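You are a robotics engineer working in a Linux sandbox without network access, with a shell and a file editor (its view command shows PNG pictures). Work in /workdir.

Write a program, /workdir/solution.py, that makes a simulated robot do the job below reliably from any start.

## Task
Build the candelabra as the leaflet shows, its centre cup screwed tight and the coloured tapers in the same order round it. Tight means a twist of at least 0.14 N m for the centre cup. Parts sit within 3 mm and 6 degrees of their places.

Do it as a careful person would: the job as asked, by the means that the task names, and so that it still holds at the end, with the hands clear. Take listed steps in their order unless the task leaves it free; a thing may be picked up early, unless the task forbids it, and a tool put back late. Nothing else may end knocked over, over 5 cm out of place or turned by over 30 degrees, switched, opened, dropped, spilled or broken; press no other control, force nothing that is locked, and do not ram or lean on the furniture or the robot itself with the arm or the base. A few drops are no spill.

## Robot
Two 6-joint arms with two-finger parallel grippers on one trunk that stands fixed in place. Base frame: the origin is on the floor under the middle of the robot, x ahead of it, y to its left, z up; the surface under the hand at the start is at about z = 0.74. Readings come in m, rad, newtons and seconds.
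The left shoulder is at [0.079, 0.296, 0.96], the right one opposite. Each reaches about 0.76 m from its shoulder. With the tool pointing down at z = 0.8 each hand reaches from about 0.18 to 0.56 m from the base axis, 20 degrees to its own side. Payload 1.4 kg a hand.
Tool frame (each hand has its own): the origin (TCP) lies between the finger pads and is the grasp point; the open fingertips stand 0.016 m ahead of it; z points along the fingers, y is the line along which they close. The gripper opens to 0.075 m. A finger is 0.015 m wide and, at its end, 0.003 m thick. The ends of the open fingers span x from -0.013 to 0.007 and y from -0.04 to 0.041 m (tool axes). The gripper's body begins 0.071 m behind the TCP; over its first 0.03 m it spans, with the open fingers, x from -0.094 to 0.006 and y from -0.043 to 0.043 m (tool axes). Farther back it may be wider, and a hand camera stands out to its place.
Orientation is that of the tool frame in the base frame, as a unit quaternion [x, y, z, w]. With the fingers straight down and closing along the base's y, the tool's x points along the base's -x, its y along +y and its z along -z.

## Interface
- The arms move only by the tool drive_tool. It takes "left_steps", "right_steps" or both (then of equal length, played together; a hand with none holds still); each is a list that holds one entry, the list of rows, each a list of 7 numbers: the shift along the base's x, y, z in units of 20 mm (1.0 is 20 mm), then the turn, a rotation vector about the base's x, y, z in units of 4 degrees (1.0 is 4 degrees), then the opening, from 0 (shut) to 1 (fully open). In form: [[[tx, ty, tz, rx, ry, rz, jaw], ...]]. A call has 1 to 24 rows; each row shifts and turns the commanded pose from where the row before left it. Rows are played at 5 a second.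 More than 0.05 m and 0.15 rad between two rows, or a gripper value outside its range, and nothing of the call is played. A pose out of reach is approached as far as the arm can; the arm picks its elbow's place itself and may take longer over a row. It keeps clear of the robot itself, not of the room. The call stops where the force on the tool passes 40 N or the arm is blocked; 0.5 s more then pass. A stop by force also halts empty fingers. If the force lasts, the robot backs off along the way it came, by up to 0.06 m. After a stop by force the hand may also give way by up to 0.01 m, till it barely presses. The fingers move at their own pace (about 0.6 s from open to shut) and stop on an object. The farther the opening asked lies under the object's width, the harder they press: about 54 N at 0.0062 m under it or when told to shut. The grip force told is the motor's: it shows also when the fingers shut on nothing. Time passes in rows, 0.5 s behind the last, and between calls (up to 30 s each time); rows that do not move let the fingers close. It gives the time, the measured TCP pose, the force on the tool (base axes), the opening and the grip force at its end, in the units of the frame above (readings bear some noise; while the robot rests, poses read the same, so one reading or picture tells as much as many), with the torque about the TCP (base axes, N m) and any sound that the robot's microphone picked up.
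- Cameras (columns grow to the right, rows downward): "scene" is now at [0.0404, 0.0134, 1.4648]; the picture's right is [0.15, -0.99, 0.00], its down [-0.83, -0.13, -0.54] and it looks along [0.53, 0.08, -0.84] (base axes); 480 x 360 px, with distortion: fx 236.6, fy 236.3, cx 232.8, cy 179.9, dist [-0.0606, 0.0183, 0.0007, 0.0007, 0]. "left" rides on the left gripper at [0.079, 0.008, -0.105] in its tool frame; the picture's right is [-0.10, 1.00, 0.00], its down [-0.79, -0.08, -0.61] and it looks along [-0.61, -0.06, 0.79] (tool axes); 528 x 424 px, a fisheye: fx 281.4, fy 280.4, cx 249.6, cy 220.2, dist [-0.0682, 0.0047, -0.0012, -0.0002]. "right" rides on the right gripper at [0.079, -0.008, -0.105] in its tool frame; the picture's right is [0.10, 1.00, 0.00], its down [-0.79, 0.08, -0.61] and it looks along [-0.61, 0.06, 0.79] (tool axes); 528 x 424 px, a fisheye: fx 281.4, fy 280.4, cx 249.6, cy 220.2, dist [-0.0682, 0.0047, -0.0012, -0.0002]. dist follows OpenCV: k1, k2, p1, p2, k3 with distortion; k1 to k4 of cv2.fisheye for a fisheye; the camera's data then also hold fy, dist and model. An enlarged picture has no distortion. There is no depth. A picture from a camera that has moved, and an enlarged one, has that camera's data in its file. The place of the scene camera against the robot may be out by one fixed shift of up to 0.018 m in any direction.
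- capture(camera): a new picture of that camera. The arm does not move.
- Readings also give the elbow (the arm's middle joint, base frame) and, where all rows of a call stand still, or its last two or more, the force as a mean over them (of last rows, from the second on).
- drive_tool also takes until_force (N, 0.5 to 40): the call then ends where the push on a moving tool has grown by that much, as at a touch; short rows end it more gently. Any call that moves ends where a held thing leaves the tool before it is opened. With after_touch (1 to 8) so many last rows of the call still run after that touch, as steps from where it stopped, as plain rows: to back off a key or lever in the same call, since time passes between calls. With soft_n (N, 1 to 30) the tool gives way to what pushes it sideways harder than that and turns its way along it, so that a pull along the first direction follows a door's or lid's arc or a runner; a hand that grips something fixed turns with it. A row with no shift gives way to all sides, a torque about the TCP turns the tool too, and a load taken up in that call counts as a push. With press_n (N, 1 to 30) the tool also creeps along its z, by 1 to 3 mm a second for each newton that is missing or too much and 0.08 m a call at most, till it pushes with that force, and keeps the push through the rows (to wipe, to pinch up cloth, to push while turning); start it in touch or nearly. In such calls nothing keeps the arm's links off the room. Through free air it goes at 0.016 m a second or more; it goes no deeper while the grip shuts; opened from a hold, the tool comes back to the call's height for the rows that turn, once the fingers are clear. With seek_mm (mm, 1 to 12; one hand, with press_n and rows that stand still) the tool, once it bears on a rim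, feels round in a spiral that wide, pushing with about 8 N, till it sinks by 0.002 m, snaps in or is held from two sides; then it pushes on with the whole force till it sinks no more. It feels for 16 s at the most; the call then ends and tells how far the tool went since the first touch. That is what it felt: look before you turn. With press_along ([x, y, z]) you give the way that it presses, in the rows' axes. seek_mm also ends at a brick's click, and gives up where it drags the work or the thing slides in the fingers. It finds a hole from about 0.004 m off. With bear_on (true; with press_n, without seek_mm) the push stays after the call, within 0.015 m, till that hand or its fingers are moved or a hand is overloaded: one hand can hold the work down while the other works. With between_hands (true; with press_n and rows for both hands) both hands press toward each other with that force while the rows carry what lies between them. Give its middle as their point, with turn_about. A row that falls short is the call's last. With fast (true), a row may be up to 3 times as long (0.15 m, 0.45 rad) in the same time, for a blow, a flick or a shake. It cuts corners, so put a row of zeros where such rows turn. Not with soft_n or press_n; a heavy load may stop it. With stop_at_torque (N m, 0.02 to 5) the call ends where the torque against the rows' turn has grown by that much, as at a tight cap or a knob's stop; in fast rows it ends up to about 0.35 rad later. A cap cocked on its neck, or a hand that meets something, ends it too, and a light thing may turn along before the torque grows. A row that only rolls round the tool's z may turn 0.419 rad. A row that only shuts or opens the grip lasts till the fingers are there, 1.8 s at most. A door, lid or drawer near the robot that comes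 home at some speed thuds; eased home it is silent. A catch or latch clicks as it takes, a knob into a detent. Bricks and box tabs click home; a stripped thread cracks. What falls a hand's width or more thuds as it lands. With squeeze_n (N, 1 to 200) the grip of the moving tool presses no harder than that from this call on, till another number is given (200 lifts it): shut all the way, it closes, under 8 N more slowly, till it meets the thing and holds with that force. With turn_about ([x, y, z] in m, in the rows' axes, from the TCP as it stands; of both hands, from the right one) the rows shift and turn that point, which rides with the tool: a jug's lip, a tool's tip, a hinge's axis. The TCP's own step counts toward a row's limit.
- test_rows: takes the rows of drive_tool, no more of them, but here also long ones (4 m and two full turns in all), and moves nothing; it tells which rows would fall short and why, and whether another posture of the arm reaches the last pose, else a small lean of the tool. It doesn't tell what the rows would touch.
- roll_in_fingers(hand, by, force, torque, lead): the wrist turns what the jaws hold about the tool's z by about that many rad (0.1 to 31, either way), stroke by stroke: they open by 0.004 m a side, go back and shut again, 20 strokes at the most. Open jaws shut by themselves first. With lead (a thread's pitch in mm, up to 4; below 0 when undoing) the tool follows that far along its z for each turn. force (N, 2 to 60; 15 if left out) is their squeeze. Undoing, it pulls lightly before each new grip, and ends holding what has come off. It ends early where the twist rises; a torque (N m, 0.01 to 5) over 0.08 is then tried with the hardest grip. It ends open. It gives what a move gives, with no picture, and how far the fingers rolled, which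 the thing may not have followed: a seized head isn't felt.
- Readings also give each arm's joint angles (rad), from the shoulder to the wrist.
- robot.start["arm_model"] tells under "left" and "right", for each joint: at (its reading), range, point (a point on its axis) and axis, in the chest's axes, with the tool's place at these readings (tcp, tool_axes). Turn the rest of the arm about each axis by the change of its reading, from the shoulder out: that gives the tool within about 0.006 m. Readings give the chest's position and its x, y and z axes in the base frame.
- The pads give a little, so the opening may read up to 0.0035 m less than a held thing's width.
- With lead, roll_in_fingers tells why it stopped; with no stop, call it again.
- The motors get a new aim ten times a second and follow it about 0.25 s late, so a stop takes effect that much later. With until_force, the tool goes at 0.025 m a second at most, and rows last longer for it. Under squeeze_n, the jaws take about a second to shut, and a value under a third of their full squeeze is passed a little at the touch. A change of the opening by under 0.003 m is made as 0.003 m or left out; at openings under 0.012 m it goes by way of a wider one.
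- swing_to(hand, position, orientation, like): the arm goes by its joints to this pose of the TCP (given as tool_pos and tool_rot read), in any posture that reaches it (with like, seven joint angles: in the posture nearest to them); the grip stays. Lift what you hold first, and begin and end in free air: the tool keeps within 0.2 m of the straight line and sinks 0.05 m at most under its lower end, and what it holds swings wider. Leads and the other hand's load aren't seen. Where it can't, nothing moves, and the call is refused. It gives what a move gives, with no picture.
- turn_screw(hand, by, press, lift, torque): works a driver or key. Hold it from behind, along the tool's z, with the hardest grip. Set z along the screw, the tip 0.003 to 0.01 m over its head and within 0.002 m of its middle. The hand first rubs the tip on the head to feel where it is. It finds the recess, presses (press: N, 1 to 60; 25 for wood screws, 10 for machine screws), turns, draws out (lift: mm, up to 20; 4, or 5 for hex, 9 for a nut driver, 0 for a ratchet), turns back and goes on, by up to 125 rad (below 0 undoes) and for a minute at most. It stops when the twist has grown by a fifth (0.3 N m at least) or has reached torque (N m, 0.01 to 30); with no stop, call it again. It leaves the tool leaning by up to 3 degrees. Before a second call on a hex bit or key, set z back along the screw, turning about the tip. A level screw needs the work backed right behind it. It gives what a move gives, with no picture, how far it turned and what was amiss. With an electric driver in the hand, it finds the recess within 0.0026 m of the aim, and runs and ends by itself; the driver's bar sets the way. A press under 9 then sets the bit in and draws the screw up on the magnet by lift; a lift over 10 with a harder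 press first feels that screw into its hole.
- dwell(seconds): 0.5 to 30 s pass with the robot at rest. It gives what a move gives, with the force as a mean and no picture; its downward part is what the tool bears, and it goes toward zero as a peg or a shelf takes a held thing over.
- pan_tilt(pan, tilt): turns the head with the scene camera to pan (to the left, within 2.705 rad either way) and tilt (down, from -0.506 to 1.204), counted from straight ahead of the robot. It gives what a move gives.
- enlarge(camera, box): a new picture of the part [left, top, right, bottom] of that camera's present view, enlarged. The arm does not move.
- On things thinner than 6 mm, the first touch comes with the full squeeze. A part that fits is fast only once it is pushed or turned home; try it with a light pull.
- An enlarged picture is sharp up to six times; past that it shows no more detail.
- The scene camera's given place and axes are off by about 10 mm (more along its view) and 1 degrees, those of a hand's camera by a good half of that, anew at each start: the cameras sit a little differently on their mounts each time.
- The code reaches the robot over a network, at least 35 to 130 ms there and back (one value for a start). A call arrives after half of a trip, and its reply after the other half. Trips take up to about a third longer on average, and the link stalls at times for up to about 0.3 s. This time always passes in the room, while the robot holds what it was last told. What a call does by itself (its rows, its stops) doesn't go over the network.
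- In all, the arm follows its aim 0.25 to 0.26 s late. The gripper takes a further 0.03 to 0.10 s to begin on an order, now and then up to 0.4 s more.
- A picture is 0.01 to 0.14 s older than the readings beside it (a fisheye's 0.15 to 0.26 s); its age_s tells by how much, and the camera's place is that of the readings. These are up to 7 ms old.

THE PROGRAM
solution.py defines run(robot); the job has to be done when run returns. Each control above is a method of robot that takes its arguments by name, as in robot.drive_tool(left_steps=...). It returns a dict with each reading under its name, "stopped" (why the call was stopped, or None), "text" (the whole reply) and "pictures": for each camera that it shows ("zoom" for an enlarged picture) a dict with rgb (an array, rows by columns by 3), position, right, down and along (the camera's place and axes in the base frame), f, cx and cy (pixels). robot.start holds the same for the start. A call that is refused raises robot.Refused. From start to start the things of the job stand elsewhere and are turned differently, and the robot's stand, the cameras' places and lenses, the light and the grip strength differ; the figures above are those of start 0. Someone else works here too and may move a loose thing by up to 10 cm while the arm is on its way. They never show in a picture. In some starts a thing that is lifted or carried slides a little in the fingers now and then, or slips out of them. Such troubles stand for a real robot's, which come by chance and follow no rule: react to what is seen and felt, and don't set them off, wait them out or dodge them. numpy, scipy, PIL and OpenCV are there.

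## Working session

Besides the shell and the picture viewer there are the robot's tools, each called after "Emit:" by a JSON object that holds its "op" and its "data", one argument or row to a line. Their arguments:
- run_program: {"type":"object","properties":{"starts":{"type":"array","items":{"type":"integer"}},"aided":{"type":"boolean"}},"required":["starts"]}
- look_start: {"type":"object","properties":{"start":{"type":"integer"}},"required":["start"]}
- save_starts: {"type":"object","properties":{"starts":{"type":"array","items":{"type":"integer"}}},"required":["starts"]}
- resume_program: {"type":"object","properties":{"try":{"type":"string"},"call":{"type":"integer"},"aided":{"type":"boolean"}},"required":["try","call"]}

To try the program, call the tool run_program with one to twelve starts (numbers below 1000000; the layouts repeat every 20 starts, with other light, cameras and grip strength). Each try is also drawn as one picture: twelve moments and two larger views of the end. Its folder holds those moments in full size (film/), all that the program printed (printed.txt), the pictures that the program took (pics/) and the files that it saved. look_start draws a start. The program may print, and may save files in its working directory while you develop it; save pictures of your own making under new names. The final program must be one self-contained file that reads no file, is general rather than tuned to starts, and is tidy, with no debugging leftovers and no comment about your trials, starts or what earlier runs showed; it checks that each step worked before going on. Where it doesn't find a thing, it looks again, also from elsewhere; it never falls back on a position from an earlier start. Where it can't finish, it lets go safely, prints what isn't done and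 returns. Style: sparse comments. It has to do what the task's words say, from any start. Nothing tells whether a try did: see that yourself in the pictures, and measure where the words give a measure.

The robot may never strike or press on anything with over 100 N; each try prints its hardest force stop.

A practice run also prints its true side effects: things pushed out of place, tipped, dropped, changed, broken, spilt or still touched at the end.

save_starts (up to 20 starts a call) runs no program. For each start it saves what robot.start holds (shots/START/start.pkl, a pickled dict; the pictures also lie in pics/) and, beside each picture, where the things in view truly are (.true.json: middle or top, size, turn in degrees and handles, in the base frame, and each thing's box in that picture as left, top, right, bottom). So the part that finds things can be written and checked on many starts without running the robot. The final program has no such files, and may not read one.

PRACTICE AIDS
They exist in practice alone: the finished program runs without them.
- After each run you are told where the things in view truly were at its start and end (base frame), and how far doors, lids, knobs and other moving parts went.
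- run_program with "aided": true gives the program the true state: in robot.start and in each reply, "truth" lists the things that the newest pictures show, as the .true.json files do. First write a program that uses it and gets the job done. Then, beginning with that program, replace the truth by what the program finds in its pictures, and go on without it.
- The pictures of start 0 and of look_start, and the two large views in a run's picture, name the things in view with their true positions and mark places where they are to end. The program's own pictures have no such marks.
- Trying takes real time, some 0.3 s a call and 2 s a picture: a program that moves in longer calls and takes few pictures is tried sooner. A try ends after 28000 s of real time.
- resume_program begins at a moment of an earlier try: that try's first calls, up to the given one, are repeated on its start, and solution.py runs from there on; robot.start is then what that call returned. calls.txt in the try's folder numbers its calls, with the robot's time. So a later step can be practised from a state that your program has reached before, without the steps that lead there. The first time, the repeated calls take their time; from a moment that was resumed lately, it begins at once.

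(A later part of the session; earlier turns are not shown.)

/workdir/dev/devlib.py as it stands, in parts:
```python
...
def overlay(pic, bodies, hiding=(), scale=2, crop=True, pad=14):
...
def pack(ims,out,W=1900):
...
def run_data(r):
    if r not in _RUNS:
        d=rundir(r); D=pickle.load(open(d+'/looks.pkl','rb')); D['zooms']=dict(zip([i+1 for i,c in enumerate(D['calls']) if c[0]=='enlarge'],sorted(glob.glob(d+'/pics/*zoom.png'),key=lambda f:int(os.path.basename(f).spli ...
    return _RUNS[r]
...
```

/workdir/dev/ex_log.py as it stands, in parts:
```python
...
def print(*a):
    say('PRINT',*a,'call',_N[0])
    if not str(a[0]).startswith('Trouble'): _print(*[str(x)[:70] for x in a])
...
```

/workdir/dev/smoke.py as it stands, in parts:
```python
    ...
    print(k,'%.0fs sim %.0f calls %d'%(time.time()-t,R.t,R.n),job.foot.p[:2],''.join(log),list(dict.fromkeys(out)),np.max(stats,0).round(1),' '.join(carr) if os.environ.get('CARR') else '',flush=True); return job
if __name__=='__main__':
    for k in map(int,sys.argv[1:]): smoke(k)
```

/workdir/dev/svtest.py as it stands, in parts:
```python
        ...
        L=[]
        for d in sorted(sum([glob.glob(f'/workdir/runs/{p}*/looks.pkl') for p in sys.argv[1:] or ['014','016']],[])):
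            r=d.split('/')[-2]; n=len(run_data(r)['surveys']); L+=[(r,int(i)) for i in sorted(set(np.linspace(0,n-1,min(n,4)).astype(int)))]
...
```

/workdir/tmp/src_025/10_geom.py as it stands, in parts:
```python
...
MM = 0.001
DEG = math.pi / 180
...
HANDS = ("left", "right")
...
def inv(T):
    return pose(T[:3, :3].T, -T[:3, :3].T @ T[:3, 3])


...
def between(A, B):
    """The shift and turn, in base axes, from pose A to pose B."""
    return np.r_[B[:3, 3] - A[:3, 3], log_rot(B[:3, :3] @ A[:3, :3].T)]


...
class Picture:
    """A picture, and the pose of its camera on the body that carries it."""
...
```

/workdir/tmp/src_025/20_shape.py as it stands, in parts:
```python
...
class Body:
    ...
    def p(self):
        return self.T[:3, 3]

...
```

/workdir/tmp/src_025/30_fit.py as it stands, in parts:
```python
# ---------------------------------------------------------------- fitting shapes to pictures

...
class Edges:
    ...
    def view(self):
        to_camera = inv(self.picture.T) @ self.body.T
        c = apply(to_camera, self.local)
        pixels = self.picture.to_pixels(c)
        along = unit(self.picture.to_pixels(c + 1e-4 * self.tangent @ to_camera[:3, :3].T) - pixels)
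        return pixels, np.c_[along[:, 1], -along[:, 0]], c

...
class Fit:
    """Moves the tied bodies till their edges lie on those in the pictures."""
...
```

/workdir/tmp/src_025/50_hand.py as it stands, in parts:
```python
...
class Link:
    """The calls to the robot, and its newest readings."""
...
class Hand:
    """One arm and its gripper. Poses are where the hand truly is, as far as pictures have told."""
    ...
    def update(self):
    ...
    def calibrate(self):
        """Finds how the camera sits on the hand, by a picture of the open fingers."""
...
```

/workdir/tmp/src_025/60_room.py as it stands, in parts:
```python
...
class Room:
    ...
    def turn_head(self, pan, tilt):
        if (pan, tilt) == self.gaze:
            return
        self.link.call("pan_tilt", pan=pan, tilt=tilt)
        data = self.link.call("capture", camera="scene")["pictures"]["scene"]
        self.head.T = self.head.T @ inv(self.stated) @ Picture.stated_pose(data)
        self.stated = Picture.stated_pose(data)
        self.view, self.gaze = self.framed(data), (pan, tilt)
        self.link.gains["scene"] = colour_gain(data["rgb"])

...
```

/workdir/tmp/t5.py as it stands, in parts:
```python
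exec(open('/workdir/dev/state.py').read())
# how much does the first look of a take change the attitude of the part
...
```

Emit:
{"op": "run_program", "data": {
  "starts": [70,72,73,75,78,80,81,82,83,84,86,87]
}}

```text
start 70: the program ran to its end; ended at 1121 s after 819 calls; force stops 0; side effects: none; picture: runs/025_start70/film.png
truly, at the start (base frame, m): candelabra foot middle [0.504, 0.072, 0.794], turned -59.0 degrees; candelabra arm middle [0.312, 0.412, 0.759], turned 94.0 degrees; candelabra arm middle [0.393, 0.407, 0.78], turned 90.0 degrees; candelabra arm middle [0.445, 0.407, 0.78], turned 90.0 degrees; candelabra arm middle [0.497, 0.407, 0.78], turned 90.0 degrees; candelabra arm middle [0.601, 0.267, 0.765], turned -101.0 degrees; drip dish middle [0.329, -0.099, 0.754], turned -56.0 degrees; blue taper middle [0.548, -0.222, 0.807], turned -92.0 degrees; drip dish middle [0.328, -0.214, 0.754], turned -92.0 degrees; teal taper middle [0.49, -0.152, 0.807], turned -92.0 degrees; drip dish middle [0.329, -0.316, 0.754], turned -131.0 degrees; yellow taper middle [0.545, -0.29, 0.807], turned -92.0 degrees; drip dish middle [0.416, -0.132, 0.754], turned -92.0 degrees; orange taper middle [0.485, -0.288, 0.807], turned -92.0 degrees; drip dish middle [0.413, -0.217, 0.754], turned -92.0 degrees; pink taper middle [0.55, -0.154, 0.807], turned -92.0 degrees
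truly, at the end (base frame, m): candelabra foot middle [0.363, 0.092, 0.794], turned -58.0 degrees; candelabra arm middle [0.423, 0.13, 0.839], turned 32.0 degrees; candelabra arm middle [0.336, 0.026, 0.839], turned -112.0 degrees; candelabra arm middle [0.417, 0.047, 0.839], turned -40.0 degrees; candelabra arm middle [0.345, 0.162, 0.839], turned 104.0 degrees; candelabra arm middle [0.291, 0.098, 0.839], turned 176.0 degrees; drip dish middle [0.322, -0.009, 0.858], turned -64.0 degrees; blue taper middle [0.447, 0.021, 0.909], turned -70.0 degrees; drip dish middle [0.254, 0.101, 0.858], turned 9.0 degrees; teal taper middle [0.456, 0.151, 0.909], turned -13.0 degrees; drip dish middle [0.362, 0.092, 0.887], turned -161.0 degrees; yellow taper middle [0.336, 0.2, 0.909], turned -106.0 degrees; drip dish middle [0.455, 0.151, 0.858], turned -137.0 degrees; orange taper middle [0.252, 0.101, 0.909], turned -4.0 degrees; drip dish middle [0.337, 0.199, 0.858], turned -6.0 degrees; pink taper middle [0.321, -0.01, 0.909], turned -37.0 degrees
The candelabra is built.

start 72: the program ran to its end; ended at 1138 s after 841 calls; force stops 0; side effects: none; picture: runs/025_start72/film.png
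truly, at the start (base frame, m): candelabra foot middle [0.483, -0.031, 0.794], turned -76.0 degrees; candelabra arm middle [0.321, 0.357, 0.753], turned -44.0 degrees; candelabra arm middle [0.471, 0.359, 0.78], turned 89.0 degrees; candelabra arm middle [0.523, 0.358, 0.78], turned 89.0 degrees; candelabra arm middle [0.575, 0.356, 0.78], turned 89.0 degrees; candelabra arm middle [0.627, 0.355, 0.78], turned 89.0 degrees; drip dish middle [0.383, -0.184, 0.753], turned 39.0 degrees; blue taper middle [0.61, -0.315, 0.807], turned -90.0 degrees; drip dish middle [0.39, -0.315, 0.754], turned -90.0 degrees; teal taper middle [0.55, -0.247, 0.807], turned -90.0 degrees; drip dish middle [0.393, -0.421, 0.754], turned 55.0 degrees; yellow taper middle [0.61, -0.383, 0.807], turned -90.0 degrees; drip dish middle [0.542, -0.181, 0.752], turned 166.0 degrees; orange taper middle [0.55, -0.383, 0.807], turned -90.0 degrees; drip dish middle [0.475, -0.315, 0.754], turned -90.0 degrees; pink taper middle [0.61, -0.247, 0.807], turned -90.0 degrees
truly, at the end (base frame, m): candelabra foot middle [0.395, 0.062, 0.794], turned -75.0 degrees; candelabra arm middle [0.35, 0.006, 0.839], turned -129.0 degrees; candelabra arm middle [0.434, 0.002, 0.839], turned -57.0 degrees; candelabra arm middle [0.464, 0.08, 0.839], turned 15.0 degrees; candelabra arm middle [0.399, 0.133, 0.839], turned 87.0 degrees; candelabra arm middle [0.328, 0.087, 0.839], turned 159.0 degrees; drip dish middle [0.501, 0.091, 0.858], turned 23.0 degrees; blue taper middle [0.292, 0.101, 0.909], turned -21.0 degrees; drip dish middle [0.328, -0.024, 0.858], turned -40.0 degrees; teal taper middle [0.327, -0.024, 0.909], turned -39.0 degrees; drip dish middle [0.401, 0.171, 0.858], turned 61.0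 degrees; yellow taper middle [0.455, -0.031, 0.909], turned -87.0 degrees; drip dish middle [0.455, -0.029, 0.858], turned 109.0 degrees; orange taper middle [0.502, 0.091, 0.909], turned -30.0 degrees; drip dish middle [0.395, 0.062, 0.887], turned -35.0 degrees; pink taper middle [0.401, 0.172, 0.909], turned -47.0 degrees
The candelabra is built.

start 73: the program ran to its end; ended at 1343 s after 931 calls; force stops 0; side effects: none; picture: runs/025_start73/film.png
truly, at the start (base frame, m): candelabra foot middle [0.469, 0.126, 0.794], turned 169.0 degrees; candelabra arm middle [0.308, 0.452, 0.78], turned 89.0 degrees; candelabra arm middle [0.359, 0.451, 0.78], turned 89.0 degrees; candelabra arm middle [0.411, 0.45, 0.78], turned 89.0 degrees; candelabra arm middle [0.53, 0.52, 0.758], turned -99.0 degrees; candelabra arm middle [0.591, 0.296, 0.765], turned 76.0 degrees; drip dish middle [0.348, -0.052, 0.754], turned 179.0 degrees; blue taper middle [0.556, -0.168, 0.807], turned -91.0 degrees; drip dish middle [0.336, -0.165, 0.754], turned -91.0 degrees; teal taper middle [0.497, -0.099, 0.807], turned -91.0 degrees; drip dish middle [0.331, -0.269, 0.754], turned -145.0 degrees; yellow taper middle [0.555, -0.236, 0.807], turned -91.0 degrees; drip dish middle [0.422, -0.081, 0.754], turned -91.0 degrees; orange taper middle [0.495, -0.235, 0.807], turned -91.0 degrees; drip dish middle [0.425, -0.206, 0.754], turned -95.0 degrees; pink taper middle [0.557, -0.1, 0.807], turned -91.0 degrees
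truly, at the end (base frame, m): candelabra foot middle [0.353, 0.16, 0.794], turned 30.0 degrees; candelabra arm middle [0.345, 0.089, 0.839], turned -96.0 degrees; candelabra arm middle [0.401, 0.213, 0.839], turned 48.0 degrees; candelabra arm middle [0.283, 0.146, 0.839], turned -168.0 degrees; candelabra arm middle [0.318, 0.222, 0.839], turned 120.0 degrees; candelabra arm middle [0.418, 0.131, 0.839], turned -24.0 degrees; drip dish middle [0.426, 0.24, 0.858], turned -108.0 degrees; blue taper middle [0.454, 0.115, 0.909], turned -55.0 degrees; drip dish middle [0.34, 0.051, 0.858], turned -36.0 degrees; teal taper middle [0.427, 0.241, 0.909], turned -148.0 degrees; drip dish middle [0.246, 0.139, 0.858], turned -104.0 degrees; yellow taper middle [0.298, 0.256, 0.909], turned -91.0 degrees; drip dish middle [0.299, 0.254, 0.858], turned -154.0 degrees; orange taper middle [0.245, 0.138, 0.909], turned -3.0 degrees; drip dish middle [0.452, 0.116, 0.858], turned 25.0 degrees; pink taper middle [0.34, 0.05, 0.909], turned -52.0 degrees
The candelabra is built.

start 75: the program ran to its end; ended at 1166 s after 815 calls; force stops 0; side effects: none; picture: runs/025_start75/film.png
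truly, at the start (base frame, m): candelabra foot middle [0.486, 0.073, 0.794], turned 27.0 degrees; candelabra arm middle [0.336, 0.362, 0.78], turned 87.0 degrees; candelabra arm middle [0.388, 0.359, 0.78], turned 87.0 degrees; candelabra arm middle [0.44, 0.356, 0.78], turned 87.0 degrees; candelabra arm middle [0.492, 0.353, 0.78], turned 87.0 degrees; candelabra arm middle [0.544, 0.35, 0.78], turned 87.0 degrees; drip dish middle [0.326, -0.194, 0.754], turned -89.0 degrees; blue taper middle [0.548, -0.275, 0.807], turned -89.0 degrees; drip dish middle [0.328, -0.279, 0.754], turned -89.0 degrees; teal taper middle [0.487, -0.208, 0.807], turned -89.0 degrees; drip dish middle [0.329, -0.364, 0.754], turned -89.0 degrees; yellow taper middle [0.549, -0.343, 0.807], turned -89.0 degrees; drip dish middle [0.411, -0.193, 0.754], turned -89.0 degrees; orange taper middle [0.489, -0.344, 0.807], turned -89.0 degrees; drip dish middle [0.413, -0.278, 0.754], turned -89.0 degrees; pink taper middle [0.546, -0.207, 0.807], turned -89.0 degrees
truly, at the end (base frame, m): candelabra foot middle [0.362, 0.072, 0.794], turned 6.0 degrees; candelabra arm middle [0.409, 0.019, 0.839], turned -48.0 degrees; candelabra arm middle [0.354, 0.143, 0.839], turned 96.0 degrees; candelabra arm middle [0.292, 0.087, 0.839], turned 168.0 degrees; candelabra arm middle [0.326, 0.01, 0.839], turned -120.0 degrees; candelabra arm middle [0.427, 0.101, 0.839], turned 24.0 degrees; drip dish middle [0.461, 0.116, 0.858], turned -66.0 degrees; blue taper middle [0.254, 0.095, 0.909], turned 4.0 degrees; drip dish middle [0.306, -0.023, 0.858], turned -62.0 degrees; teal taper middle [0.307, -0.023, 0.909], turned -30.0 degrees; drip dish middle [0.255, 0.095, 0.858], turned 32.0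 degrees; yellow taper middle [0.435, -0.01, 0.909], turned -78.0 degrees; drip dish middle [0.35, 0.179, 0.858], turned 0.0 degrees; orange taper middle [0.463, 0.117, 0.909], turned -124.0 degrees; drip dish middle [0.434, -0.009, 0.858], turned -54.0 degrees; pink taper middle [0.35, 0.181, 0.909], turned -39.0 degrees
The candelabra is built.

start 78: the program ran to its end; ended at 1338 s after 883 calls; force stops 0; side effects: none; picture: runs/025_start78/film.png
truly, at the start (base frame, m): candelabra foot middle [0.561, -0.061, 0.794], turned 135.0 degrees; candelabra arm middle [0.388, 0.378, 0.78], turned 73.0 degrees; candelabra arm middle [0.438, 0.363, 0.78], turned 73.0 degrees; candelabra arm middle [0.488, 0.348, 0.78], turned 73.0 degrees; candelabra arm middle [0.537, 0.334, 0.78], turned 73.0 degrees; candelabra arm middle [0.587, 0.319, 0.78], turned 73.0 degrees; drip dish middle [0.392, -0.196, 0.754], turned 7.0 degrees; blue taper middle [0.61, -0.315, 0.807], turned -90.0 degrees; drip dish middle [0.39, -0.315, 0.754], turned -90.0 degrees; teal taper middle [0.55, -0.247, 0.807], turned -90.0 degrees; drip dish middle [0.39, -0.4, 0.754], turned -90.0 degrees; yellow taper middle [0.61, -0.383, 0.807], turned -90.0 degrees; drip dish middle [0.475, -0.23, 0.754], turned -90.0 degrees; orange taper middle [0.55, -0.383, 0.807], turned -90.0 degrees; drip dish middle [0.482, -0.321, 0.754], turned 118.0 degrees; pink taper middle [0.61, -0.247, 0.807], turned -90.0 degrees
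truly, at the end (base frame, m): candelabra foot middle [0.393, 0.043, 0.794], turned 100.0 degrees; candelabra arm middle [0.383, -0.027, 0.839], turned -98.0 degrees; candelabra arm middle [0.443, 0.095, 0.839], turned 46.0 degrees; candelabra arm middle [0.323, 0.031, 0.839], turned -170.0 degrees; candelabra arm middle [0.36, 0.106, 0.839], turned 118.0 degrees; candelabra arm middle [0.457, 0.012, 0.839], turned -26.0 degrees; drip dish middle [0.393, 0.044, 0.887], turned 127.0 degrees; blue taper middle [0.47, 0.123, 0.909], turned -14.0 degrees; drip dish middle [0.378, -0.065, 0.858], turned 34.0 degrees; teal taper middle [0.341, 0.14, 0.909], turned -32.0 degrees; drip dish middle [0.342, 0.14, 0.858], turned -18.0 degrees; yellow taper middle [0.285, 0.024, 0.909], turned -20.0 degrees; drip dish middle [0.491, -0.004, 0.858], turned -27.0 degrees; orange taper middle [0.378, -0.066, 0.909], turned -84.0 degrees; drip dish middle [0.469, 0.122, 0.858], turned -139.0 degrees; pink taper middle [0.492, -0.005, 0.909], turned -56.0 degrees
The candelabra is built.

start 80: the program ran to its end; ended at 147 s after 116 calls; force stops 0; side effects: none; picture: runs/025_start80/film.png
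truly, at the start (base frame, m): candelabra foot middle [0.446, 0.162, 0.794], turned 50.0 degrees; candelabra arm middle [0.351, 0.454, 0.78], turned 98.0 degrees; candelabra arm middle [0.402, 0.462, 0.78], turned 98.0 degrees; candelabra arm middle [0.454, 0.469, 0.78], turned 98.0 degrees; candelabra arm middle [0.505, 0.477, 0.78], turned 98.0 degrees; candelabra arm middle [0.557, 0.484, 0.78], turned 98.0 degrees; drip dish middle [0.34, -0.047, 0.754], turned 91.0 degrees; blue taper middle [0.56, -0.165, 0.807], turned -90.0 degrees; drip dish middle [0.326, -0.139, 0.754], turned -1.0 degrees; teal taper middle [0.5, -0.097, 0.807], turned -90.0 degrees; drip dish middle [0.505, -0.298, 0.752], turned 149.0 degrees; yellow taper middle [0.56, -0.233, 0.807], turned -90.0 degrees; drip dish middle [0.447, -0.03, 0.752], turned -70.0 degrees; orange taper middle [0.5, -0.233, 0.807], turned -90.0 degrees; drip dish middle [0.425, -0.165, 0.754], turned -90.0 degrees; pink taper middle [0.56, -0.097, 0.807], turned -90.0 degrees
truly, at the end (base frame, m): candelabra foot middle [0.446, 0.162, 0.794], turned 50.0 degrees; candelabra arm middle [0.351, 0.454, 0.78], turned 98.0 degrees; candelabra arm middle [0.402, 0.462, 0.78], turned 98.0 degrees; candelabra arm middle [0.454, 0.469, 0.78], turned 98.0 degrees; candelabra arm middle [0.505, 0.477, 0.78], turned 98.0 degrees; candelabra arm middle [0.557, 0.484, 0.78], turned 98.0 degrees; drip dish middle [0.34, -0.047, 0.754], turned 91.0 degrees; blue taper middle [0.56, -0.165, 0.807], turned -90.0 degrees; drip dish middle [0.326, -0.139, 0.754], turned -1.0 degrees; teal taper middle [0.5, -0.097, 0.807], turned -90.0 degrees; drip dish middle [0.505, -0.298, 0.752], turned 149.0 degrees; yellow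 taper middle [0.56, -0.233, 0.807], turned -90.0 degrees; drip dish middle [0.447, -0.03, 0.752], turned -70.0 degrees; orange taper middle [0.5, -0.233, 0.807], turned -90.0 degrees; drip dish middle [0.425, -0.165, 0.754], turned -90.0 degrees; pink taper middle [0.56, -0.097, 0.807], turned -90.0 degrees
Not done: arm not in place, arm not in place, arm not in place, arm not in place

start 81: the program ran to its end; ended at 1288 s after 954 calls; force stops 0; side effects: none; picture: runs/025_start81/film.png
truly, at the start (base frame, m): candelabra foot middle [0.526, -0.028, 0.794], turned -1.0 degrees; candelabra arm middle [0.406, 0.278, 0.78], turned 95.0 degrees; candelabra arm middle [0.457, 0.282, 0.78], turned 95.0 degrees; candelabra arm middle [0.509, 0.287, 0.78], turned 95.0 degrees; candelabra arm middle [0.561, 0.291, 0.78], turned 95.0 degrees; candelabra arm middle [0.613, 0.295, 0.78], turned 95.0 degrees; drip dish middle [0.391, -0.236, 0.754], turned -93.0 degrees; blue taper middle [0.606, -0.333, 0.807], turned -93.0 degrees; drip dish middle [0.386, -0.321, 0.754], turned -93.0 degrees; teal taper middle [0.549, -0.262, 0.807], turned -93.0 degrees; drip dish middle [0.381, -0.406, 0.754], turned -93.0 degrees; yellow taper middle [0.602, -0.401, 0.807], turned -93.0 degrees; drip dish middle [0.475, -0.241, 0.754], turned -93.0 degrees; orange taper middle [0.542, -0.398, 0.807], turned -93.0 degrees; drip dish middle [0.471, -0.326, 0.754], turned -93.0 degrees; pink taper middle [0.609, -0.265, 0.807], turned -93.0 degrees
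truly, at the end (base frame, m): candelabra foot middle [0.396, 0.025, 0.794], turned -123.0 degrees; candelabra arm middle [0.452, 0.07, 0.839], turned 39.0 degrees; candelabra arm middle [0.456, -0.013, 0.839], turned -33.0 degrees; candelabra arm middle [0.325, 0.021, 0.839], turned -177.0 degrees; candelabra arm middle [0.371, 0.092, 0.839], turned 111.0 degrees; candelabra arm middle [0.378, -0.044, 0.839], turned -105.0 degrees; drip dish middle [0.287, 0.019, 0.858], turned -26.0 degrees; blue taper middle [0.489, -0.035, 0.909], turned -64.0 degrees; drip dish middle [0.481, 0.095, 0.858], turned 24.0 degrees; teal taper middle [0.482, 0.095, 0.909], turned -6.0 degrees; drip dish middle [0.396, 0.025, 0.887], turned -64.0 degrees; yellow taper middle [0.357, 0.129, 0.909], turned -38.0 degrees; drip dish middle [0.369, -0.079, 0.858], turned 102.0 degrees; orange taper middle [0.287, 0.019, 0.909], turned -26.0 degrees; drip dish middle [0.487, -0.034, 0.858], turned -58.0 degrees; pink taper middle [0.368, -0.081, 0.909], turned -90.0 degrees
The candelabra is built.

start 82: the program ran to its end; ended at 1073 s after 727 calls; force stops 0; side effects: none; picture: runs/025_start82/film.png
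truly, at the start (base frame, m): candelabra foot middle [0.497, 0.048, 0.794], turned 27.0 degrees; candelabra arm middle [0.366, 0.442, 0.78], turned 90.0 degrees; candelabra arm middle [0.418, 0.442, 0.78], turned 90.0 degrees; candelabra arm middle [0.47, 0.443, 0.78], turned 90.0 degrees; candelabra arm middle [0.522, 0.443, 0.78], turned 90.0 degrees; candelabra arm middle [0.626, 0.385, 0.759], turned 100.0 degrees; drip dish middle [0.398, -0.119, 0.754], turned 98.0 degrees; blue taper middle [0.61, -0.221, 0.807], turned -91.0 degrees; drip dish middle [0.377, -0.244, 0.754], turned -50.0 degrees; teal taper middle [0.551, -0.151, 0.807], turned -91.0 degrees; drip dish middle [0.389, -0.35, 0.752], turned 20.0 degrees; yellow taper middle [0.608, -0.289, 0.807], turned -91.0 degrees; drip dish middle [0.477, -0.133, 0.754], turned -91.0 degrees; orange taper middle [0.548, -0.287, 0.807], turned -91.0 degrees; drip dish middle [0.475, -0.218, 0.754], turned -91.0 degrees; pink taper middle [0.611, -0.153, 0.807], turned -91.0 degrees
truly, at the end (base frame, m): candelabra foot middle [0.411, 0.069, 0.794], turned 29.0 degrees; candelabra arm middle [0.459, 0.121, 0.839], turned 47.0 degrees; candelabra arm middle [0.376, 0.131, 0.839], turned 119.0 degrees; candelabra arm middle [0.341, 0.055, 0.839], turned -169.0 degrees; candelabra arm middle [0.475, 0.038, 0.839], turned -25.0 degrees; candelabra arm middle [0.402, -0.002, 0.839], turned -97.0 degrees; drip dish middle [0.484, 0.148, 0.858], turned -5.0 degrees; blue taper middle [0.511, 0.022, 0.909], turned -71.0 degrees; drip dish middle [0.303, 0.048, 0.858], turned -10.0 degrees; teal taper middle [0.485, 0.149, 0.909], turned -132.0 degrees; drip dish middle [0.411, 0.069, 0.887], turned 126.0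 degrees; yellow taper middle [0.357, 0.165, 0.909], turned -46.0 degrees; drip dish middle [0.51, 0.023, 0.858], turned -42.0 degrees; orange taper middle [0.302, 0.049, 0.909], turned -18.0 degrees; drip dish middle [0.397, -0.04, 0.858], turned 80.0 degrees; pink taper middle [0.398, -0.041, 0.909], turned -97.0 degrees
The candelabra is built.

start 83: the program ran to its end; ended at 1198 s after 886 calls; force stops 0; side effects: none; picture: runs/025_start83/film.png
truly, at the start (base frame, m): candelabra foot middle [0.516, 0.082, 0.794], turned -45.0 degrees; candelabra arm middle [0.341, 0.357, 0.78], turned 90.0 degrees; candelabra arm middle [0.393, 0.357, 0.78], turned 90.0 degrees; candelabra arm middle [0.445, 0.357, 0.78], turned 90.0 degrees; candelabra arm middle [0.497, 0.357, 0.78], turned 90.0 degrees; candelabra arm middle [0.603, 0.405, 0.765], turned -83.0 degrees; drip dish middle [0.341, -0.136, 0.754], turned -5.0 degrees; blue taper middle [0.558, -0.276, 0.807], turned -93.0 degrees; drip dish middle [0.338, -0.263, 0.754], turned -93.0 degrees; teal taper middle [0.502, -0.205, 0.807], turned -93.0 degrees; drip dish middle [0.333, -0.348, 0.754], turned -93.0 degrees; yellow taper middle [0.554, -0.344, 0.807], turned -93.0 degrees; drip dish middle [0.428, -0.183, 0.754], turned -93.0 degrees; orange taper middle [0.494, -0.34, 0.807], turned -93.0 degrees; drip dish middle [0.423, -0.268, 0.754], turned -93.0 degrees; pink taper middle [0.562, -0.208, 0.807], turned -93.0 degrees
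truly, at the end (base frame, m): candelabra foot middle [0.359, 0.074, 0.794], turned -43.0 degrees; candelabra arm middle [0.351, 0.003, 0.839], turned -97.0 degrees; candelabra arm middle [0.324, 0.136, 0.839], turned 119.0 degrees; candelabra arm middle [0.424, 0.044, 0.839], turned -25.0 degrees; candelabra arm middle [0.407, 0.126, 0.839], turned 47.0 degrees; candelabra arm middle [0.289, 0.059, 0.839], turned -169.0 degrees; drip dish middle [0.433, 0.154, 0.858], turned 26.0 degrees; blue taper middle [0.46, 0.028, 0.909], turned -55.0 degrees; drip dish middle [0.345, -0.034, 0.858], turned -147.0 degrees; teal taper middle [0.433, 0.155, 0.909], turned 2.0 degrees; drip dish middle [0.359, 0.075, 0.887], turned -33.0 degrees; yellow taper middle [0.305, 0.17, 0.909], turned -15.0 degrees; drip dish middle [0.253, 0.052, 0.858], turned 39.0 degrees; orange taper middle [0.251, 0.051, 0.909], turned 116.0 degrees; drip dish middle [0.459, 0.029, 0.858], turned -37.0 degrees; pink taper middle [0.345, -0.036, 0.909], turned 83.0 degrees
The candelabra is built.

start 84: the program ran to its end; ended at 1273 s after 883 calls; force stops 0; side effects: none; picture: runs/025_start84/film.png
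truly, at the start (base frame, m): candelabra foot middle [0.501, 0.056, 0.794], turned -163.0 degrees; candelabra arm middle [0.593, 0.494, 0.765], turned 2.0 degrees; candelabra arm middle [0.443, 0.407, 0.78], turned 90.0 degrees; candelabra arm middle [0.495, 0.407, 0.78], turned 90.0 degrees; candelabra arm middle [0.547, 0.407, 0.78], turned 90.0 degrees; candelabra arm middle [0.599, 0.407, 0.78], turned 90.0 degrees; drip dish middle [0.389, -0.082, 0.753], turned 178.0 degrees; blue taper middle [0.61, -0.215, 0.807], turned -90.0 degrees; drip dish middle [0.376, -0.185, 0.754], turned -15.0 degrees; teal taper middle [0.55, -0.147, 0.807], turned -90.0 degrees; drip dish middle [0.491, -0.347, 0.753], turned 3.0 degrees; yellow taper middle [0.61, -0.283, 0.807], turned -90.0 degrees; drip dish middle [0.487, -0.138, 0.754], turned 39.0 degrees; orange taper middle [0.55, -0.283, 0.807], turned -90.0 degrees; drip dish middle [0.471, -0.266, 0.754], turned -66.0 degrees; pink taper middle [0.61, -0.147, 0.807], turned -90.0 degrees
truly, at the end (base frame, m): candelabra foot middle [0.403, 0.128, 0.794], turned 107.0 degrees; candelabra arm middle [0.471, 0.104, 0.839], turned -19.0 degrees; candelabra arm middle [0.447, 0.184, 0.839], turned 53.0 degrees; candelabra arm middle [0.335, 0.107, 0.839], turned -163.0 degrees; candelabra arm middle [0.402, 0.057, 0.839], turned -91.0 degrees; candelabra arm middle [0.363, 0.186, 0.839], turned 125.0 degrees; drip dish middle [0.402, 0.018, 0.858], turned 88.0 degrees; blue taper middle [0.508, 0.092, 0.909], turned -50.0 degrees; drip dish middle [0.506, 0.092, 0.858], turned -23.0 degrees; teal taper middle [0.471, 0.215, 0.909], turned -127.0 degrees; drip dish middle [0.341, 0.218, 0.858], turned 100.0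 degrees; yellow taper middle [0.34, 0.218, 0.909], turned -25.0 degrees; drip dish middle [0.299, 0.096, 0.858], turned 125.0 degrees; orange taper middle [0.298, 0.096, 0.909], turned -28.0 degrees; drip dish middle [0.403, 0.128, 0.887], turned -31.0 degrees; pink taper middle [0.402, 0.018, 0.909], turned -92.0 degrees
The candelabra is built.

start 86: the program ran to its end; ended at 1145 s after 794 calls; force stops 0; side effects: none; picture: runs/025_start86/film.png
truly, at the start (base frame, m): candelabra foot middle [0.506, 0.074, 0.794], turned 178.0 degrees; candelabra arm middle [0.338, 0.444, 0.78], turned 103.0 degrees; candelabra arm middle [0.389, 0.456, 0.78], turned 103.0 degrees; candelabra arm middle [0.44, 0.467, 0.78], turned 103.0 degrees; candelabra arm middle [0.49, 0.479, 0.78], turned 103.0 degrees; candelabra arm middle [0.541, 0.491, 0.78], turned 103.0 degrees; drip dish middle [0.34, -0.08, 0.754], turned -90.0 degrees; blue taper middle [0.56, -0.165, 0.807], turned -90.0 degrees; drip dish middle [0.34, -0.165, 0.754], turned -90.0 degrees; teal taper middle [0.5, -0.097, 0.807], turned -90.0 degrees; drip dish middle [0.4, -0.295, 0.753], turned -2.0 degrees; yellow taper middle [0.56, -0.233, 0.807], turned -90.0 degrees; drip dish middle [0.425, -0.08, 0.754], turned -90.0 degrees; orange taper middle [0.5, -0.233, 0.807], turned -90.0 degrees; drip dish middle [0.565, -0.294, 0.754], turned 16.0 degrees; pink taper middle [0.56, -0.097, 0.807], turned -90.0 degrees
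truly, at the end (base frame, m): candelabra foot middle [0.35, 0.121, 0.794], turned 179.0 degrees; candelabra arm middle [0.282, 0.1, 0.839], turned -163.0 degrees; candelabra arm middle [0.349, 0.049, 0.839], turned -91.0 degrees; candelabra arm middle [0.31, 0.179, 0.839], turned 125.0 degrees; candelabra arm middle [0.394, 0.177, 0.839], turned 53.0 degrees; candelabra arm middle [0.418, 0.097, 0.839], turned -19.0 degrees; drip dish middle [0.347, 0.011, 0.858], turned -91.0 degrees; blue taper middle [0.455, 0.085, 0.909], turned -49.0 degrees; drip dish middle [0.247, 0.088, 0.858], turned 12.0 degrees; teal taper middle [0.418, 0.208, 0.909], turned -143.0 degrees; drip dish middle [0.453, 0.085, 0.858], turned 114.0 degrees; yellow taper middle [0.288, 0.212, 0.909], turned -25.0 degrees; drip dish middle [0.289, 0.211, 0.858], turned -46.0 degrees; orange taper middle [0.245, 0.088, 0.909], turned 3.0 degrees; drip dish middle [0.417, 0.207, 0.858], turned 92.0 degrees; pink taper middle [0.348, 0.011, 0.909], turned -77.0 degrees
The candelabra is built.

start 87: the program ran to its end; ended at 1150 s after 785 calls; force stops 0; side effects: none; picture: runs/025_start87/film.png
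truly, at the start (base frame, m): candelabra foot middle [0.49, 0.117, 0.794], turned 33.0 degrees; candelabra arm middle [0.278, 0.438, 0.753], turned 71.0 degrees; candelabra arm middle [0.418, 0.438, 0.78], turned 100.0 degrees; candelabra arm middle [0.469, 0.447, 0.78], turned 100.0 degrees; candelabra arm middle [0.521, 0.456, 0.78], turned 100.0 degrees; candelabra arm middle [0.572, 0.465, 0.78], turned 100.0 degrees; drip dish middle [0.333, -0.083, 0.753], turned 152.0 degrees; blue taper middle [0.558, -0.22, 0.807], turned -92.0 degrees; drip dish middle [0.34, -0.18, 0.754], turned -94.0 degrees; teal taper middle [0.5, -0.15, 0.807], turned -92.0 degrees; drip dish middle [0.548, -0.347, 0.754], turned 73.0 degrees; yellow taper middle [0.555, -0.287, 0.807], turned -92.0 degrees; drip dish middle [0.47, -0.094, 0.754], turned 172.0 degrees; orange taper middle [0.495, -0.286, 0.807], turned -92.0 degrees; drip dish middle [0.423, -0.215, 0.754], turned -92.0 degrees; pink taper middle [0.56, -0.152, 0.807], turned -92.0 degrees
truly, at the end (base frame, m): candelabra foot middle [0.356, 0.109, 0.794], turned 35.0 degrees; candelabra arm middle [0.354, 0.038, 0.839], turned -91.0 degrees; candelabra arm middle [0.288, 0.089, 0.839], turned -163.0 degrees; candelabra arm middle [0.316, 0.168, 0.839], turned 125.0 degrees; candelabra arm middle [0.399, 0.166, 0.839], turned 53.0 degrees; candelabra arm middle [0.423, 0.086, 0.839], turned -19.0 degrees; drip dish middle [0.353, 0.0, 0.858], turned 135.0 degrees; blue taper middle [0.46, 0.072, 0.909], turned -50.0 degrees; drip dish middle [0.294, 0.2, 0.858], turned -72.0 degrees; teal taper middle [0.423, 0.197, 0.909], turned -143.0 degrees; drip dish middle [0.423, 0.195, 0.858], turned 165.0 degrees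; yellow taper middle [0.294, 0.2, 0.909], turned -25.0 degrees; drip dish middle [0.252, 0.079, 0.858], turned 154.0 degrees; orange taper middle [0.25, 0.079, 0.909], turned -13.0 degrees; drip dish middle [0.46, 0.073, 0.858], turned -22.0 degrees; pink taper middle [0.353, -0.001, 0.909], turned -77.0 degrees
The candelabra is built.
```

```bash
cd /workdir; grep -v "^   #\|route" runs/025_start80/log.txt | cut -c1-200 | head -30; ls runs/025_start80; python3 dev/sm.py 025 | awk '/^025/ || /\[|CROOKED|SOUND|l#|s#|LOST/' | cut -c1-260
```

```text
PRINT Trouble: the left camera does not show the fingers. call 10
PRINT Trouble: the left camera does not show the fingers. call 18
PRINT Trouble: the left camera does not show the fingers. call 26
PRINT Trouble: the left camera does not show the fingers. call 34
PRINT Trouble: the left camera does not show the fingers. call 42
PRINT Trouble: the left camera does not show the fingers. call 50
PRINT Trouble: the left camera does not show the fingers. call 58
PRINT Trouble: the left camera does not show the fingers. call 66
PRINT Trouble: the left camera does not show the fingers. call 74
PRINT Trouble: the left camera does not show the fingers. call 82
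PRINT Trouble: the left camera does not show the fingers. call 90
PRINT Trouble: the left camera does not show the fingers. call 98
PRINT Trouble: the left camera does not show the fingers. call 106
PRINT Trouble: the left camera does not show the fingers. call 114
PRINT Not done: arm not in place, arm not in place, arm not in place, arm not in place, arm not in place, centre cup not in place, dish not in place, dish not in place, dish not in place, dish not in 
real 364.06893253326416
calls.txt
film
film.png
log.txt
looks.pkl
pics
printed.txt
solution.py
025_start70 S19/0 s#15 
 L arm t10 l30 m#117 (21 24 24 20 c19 24 25 26 21 c20 25 25 25 21 c20) [arm does not go in.#183] S19/2 m#192 (21 25 20 c14 r-0) ok 
 L centre cup t1 l30 m#288 (13 6) ok s#304 tq0.29@99.72 tq0.28@99.88 tq0.41@99.70 
 R pink t1 l30 m#783 (22 22 21 11 -4) ok S19/18 [The candelabra is built.#819]
025_start72 S19/0 s#15 
 R arm t89 l40 m#38 (25 15 r1) ok s#59 
 L arm t3 l30 m#189 (23 22 20 c21 25 13 r-0) ok s#227 
 L centre cup t1 l30 m#288 (14 5) ok s#301 tq0.27@99.72 tq0.35@99.97 tq0.31@100.16 tq0.38@100.10 
 R teal t0 l30 m#817 (21 15 -1) ok S19/18 [The candelabra is built.#841]
025_start73 S19/0 s#15 
 L arm t3 l10 m#117 (26 22 c24 25 25 25 24 c19 22 22 24 22 c23) [arm does not go in.#174] S19/2 m#183 (23 23 21 c22 24 13 r1) ok s#217 
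 L arm t11 l30 m#245 (22 24 24 13 r-0) ok l#281 S19/4 l#305 S19/4 
 L centre cup t1 l30 m#379 (12 7 6) ok s#398 tq0.27@99.68 tq0.28@99.93 tq0.34@99.87 tq0.65@99.78 
 L teal t0 l45 m#903 (21 22 13 -0) ok S19/18 [The candelabra is built.#931]
025_start75 [right camera does not show fingers.#8] S19/0 s#23 
 L centre cup t1 l30 m#222 (12 9 c10 15 14 5) ok s#253 tq0.33@100.27 tq0.34@100.38 tq0.41@100.44 
 R dish t1 l30 m#358 [dish can't be put in as it is held.#358] S19/6 m#366 (23 17 1) ok 
 R orange t1 l45 m#594 [right hand can't reach there.#596] S19/13 m#605 [right hand can't reach there.#608] S19/13 l#617 S18/13 
 R teal t0 l30 m#742 (22 21 15 -1) ok [no orange was found.#764] S18/17 
 L orange t4 l30 m#789 (22 15 -0) ok S19/18 [The candelabra is built.#815]
025_start78 [foot is not in sight.#15] S19/0 s#21 s#35 LOST#37 [foot?.#37] S19/0 s#49 
 L arm t3 l50 m#73 (23 21 c15 r0) ok s#97 
 L arm t3 l40 m#117 (23 20 c20 24 21 c21 23 20 c20) [arm does not go in.#153] S19/1 m#165 (23 15 r-0) ok s#185 
 L arm t3 l40 m#209 (24 11 r0) ok s#227 
 L centre cup t1 l30 m#316 (12 5) ok s#330 tq0.46@99.71 
 R orange t1 l30 m#853 (23 22 12 -1) ok S19/18 [The candelabra is built.#883]
025_start80 [left camera does not show fingers.#10] [left camera does not show fingers.#18] [left camera does not show fingers.#26] [left camera does not show fingers.#34] [left camera does not show fingers.#42] [left camera does not show fingers.#50] [left ca
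025_start81 S19/0 s#15 
 L arm t3 l30 m#38 (22 26 22 20 c21 25 24 16 r-0) ok s#85 
 L arm t3 l30 m#108 (24 13 r-0) ok s#128 
 L arm t3 l20 m#152 (23 20 c21 23 21 c21 23 20 c20) [arm does not go in.#187] S19/2 m#196 (23 28 22 17 r-0) ok 
 L centre cup t1 l30 m#309 (14 8 c9 14 9 c6) ok s#340 tq0.38@100.50 
 R dish t1 l15 m#607 LOST#609 [dish?.#609] S19/10 m#618 (23 24 23 19 c13 2 c0) ok 
 R dish t0 l15 [right arm was stopped: stopped in row 5 #658] S19/11 
 R pink t1 l30 m#919 (24 21 21 14 -1) ok S19/18 [The candelabra is built.#954]
025_start82 S19/0 s#15 
 L arm t3 l20 m#146 (26 24 24 14 r-0) ok [no hand can take arm.#174] S19/4 
 L centre cup t1 l30 m#234 (11 6) ok s#249 tq0.31@99.74 tq0.40@99.71 
 R orange t0 l30 m#703 (22 14 -2) ok S19/18 [The candelabra is built.#727]
025_start83 S19/0 s#15 
 L arm t3 l0 m#72 (22 24 20 c20 24 25 25 20 c20 25 20 c20) [arm does not go in.#122] S19/1 m#132 (25 25 14 r0) ok 
 L centre cup t1 l30 m#262 (10 6) ok s#279 tq0.36@100.36 
 R dish t1 l30 m#469 (23 22 c22 21 24 22 c22 24 24 22 c21) [dish does not go in.#515] S19/8 m#525 (22 22 23 21 c22 22 24 20 c21 23 14 1) ok 
 R pink t0 l30 m#850 (20 22 23 11 -1) ok S19/18 [The candelabra is built.#886]
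025_start84 S19/0 s#17 
 L arm t3 l30 m#38 (24 20 c22 26 23 23 20 c20 24 18 c16 r-0) ok s#96 
 L arm t3 l30 m#176 (23 23 20 c21 25 16 r-0) ok l#223 S19/4 
 L centre cup t1 l30 m#280 (14 6) ok s#295 tq0.28@100.39 tq0.27@99.88 tq0.28@99.93 tq0.37@100.07 
 R dish t1 l30 m#556 (23 24 17 0) ok l#588 S19/11 
 L teal t0 l60 m#852 (24 22 11 -1) ok S19/18 [The candelabra is built.#883]
025_start86 S19/0 s#15 
 L centre cup t1 l30 m#203 (15 13 5) ok s#221 tq0.30@100.39 tq0.28@100.39 tq0.39@100.36 
 R dish t0 l30 m#469 (23 27 23 10 2 c1) ok [dish lies otherwise than it seemed.#503] l#514 S19/11 
 L teal t0 l45 m#770 (21 11 -1) ok S19/18 [The candelabra is built.#794]
025_start87 S19/0 s#15 
 L centre cup t0 l30 m#195 (13 6) ok s#212 tq0.27@99.89 tq0.37@99.77 
 R dish t0 l15 m#504 (23 14 1 c-0) ok l#535 S19/11 
 L teal t0 l60 m#760 (23 12 -1) ok S19/18 [The candelabra is built.#785]
```

```bash
cd /workdir && python3 -c "
import cv2,glob,numpy as np
f=sorted(glob.glob('runs/025_start80/m0*.png'))
print(f)
cv2.imwrite('tmp/a.png',cv2.imread(f[0]))"
```

```text
[]Traceback (most recent call last):
  File "<string>", line 5, in <module>
    cv2.imwrite('tmp/a.png',cv2.imread(f[0]))
                                       ~^^^
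IndexError: list index out of range
```

View /workdir/tmp/a.png

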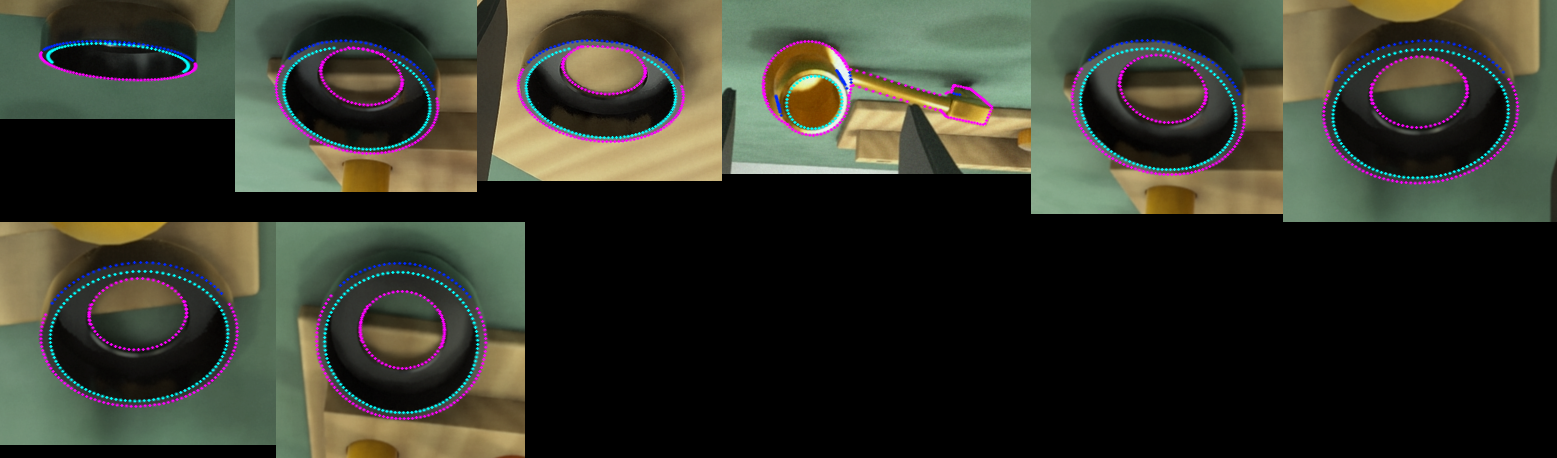

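```bash
cd /workdir && cat > tmp/cal.py <<'EOF'
exec(open('/workdir/dev/state.py').read())
def cal_cases(r):
    D=run_data(r); out=[]; last=dict(D['start'])
    for i,(n,k,rep) in enumerate(D['calls']):
        if n=='pan_tilt': break
        last={**last,**{a:b for a,b in rep.items() if a!='pictures'}}
        if n=='enlarge' and k['camera'] in HANDS: out.append((r,i+1,k['camera'],dict(last)))
    return out
def cal(r,c,side,last):
    D=run_data(r)
    class R: start=D['start']
    link=Link(R); h=Hand(link,side); link.readings.update({k:v for k,v in last.items() if k!='pictures'}); h.update()
    rgb=np.clip(cv2.imread(D['zooms'][c])[...,::-1]*link.gains[side],0,255).astype(np.uint8)
    data={**D['calls'][c-1][2]['pictures']['zoom'],'rgb':rgb}
    link.close_up=lambda *a: data
    m0=h.view.mount.copy(); res=[]
    rf=Fit.refine
    def f(self,widths=None,*a):
        x=rf(self,widths,*a)
        if widths==(4,3,2,1.2,1): res.append((self.match,inv(h.T)@self.pictures[0].T,self.sought[h.body]))
        return x
    Fit.refine=f
    try: ok=h.calibrate()
    finally: Fit.refine=rf
    m,mount,n=max(res,key=lambda x:x[0])
    return ok,m,n,between(m0,mount)/np.repeat([MM,DEG],3),Picture(data,h.body,mount),h,link.gains[side]
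def one(a):
    ok,m,n,d,pic,h,g=cal(*a); return a[0],a[1],a[2],ok,m,n,d,g
if __name__=='__main__':
    if sys.argv[1]=='draw':
        ims=[]
        for r in sys.argv[2:]:
            for a in cal_cases(r)[:6]:
                ok,m,n,d,pic,h,g=cal(*a); print(a[:3],ok,'%.2f/%d'%(m,n),d.round(1),g.round(2)); ims.append(overlay(pic,[h.body],(),1,False))
        pack(ims,'tmp/a.png',1600)
    else:
        L=[]
        for d in sorted(sum([glob.glob(f'/workdir/runs/{p}*/looks.pkl') for p in sys.argv[1:]],[])):
            L+=cal_cases(d.split('/')[-2])[:9]; _RUNS.clear()
        with Pool(2) as p: out=p.map(one,L,1)
        pickle.dump(out,open('tmp/cal.pkl','wb'))
        print(np.sort([o[4] for o in out]).round(2))
        for o in out:
            if o[4]<.68: print(*o[:4],'%.2f/%d'%o[4:6],o[6].round(1))
EOF
python3 tmp/cal.py draw 025_start80
```

```text
('025_start80', 2, 'right') True 0.81/130 [-1.2 -1.5 10.2 -0.1  0.5  0.2] [0.9  1.04 1.02]
('025_start80', 4, 'left') False 0.44/125 [-6.5  2.8 -0.9 -0.3 -0.1  0.3] [0.89 0.99 0.96]
('025_start80', 6, 'left') False 0.43/125 [-6.9  3.2 -0.5 -0.2  0.1  0.5] [0.89 0.99 0.96]
('025_start80', 8, 'left') False 0.43/122 [-10.7   0.7   5.2  -0.1   0.3   0.4] [0.89 0.99 0.96]
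('025_start80', 10, 'left') False 0.48/125 [-8.9  1.6  2.5 -0.2  0.2  0.4] [0.89 0.99 0.96]
('025_start80', 12, 'left') False 0.45/124 [-7.6  2.4  0.5 -0.2  0.1  0.4] [0.89 0.99 0.96]
```

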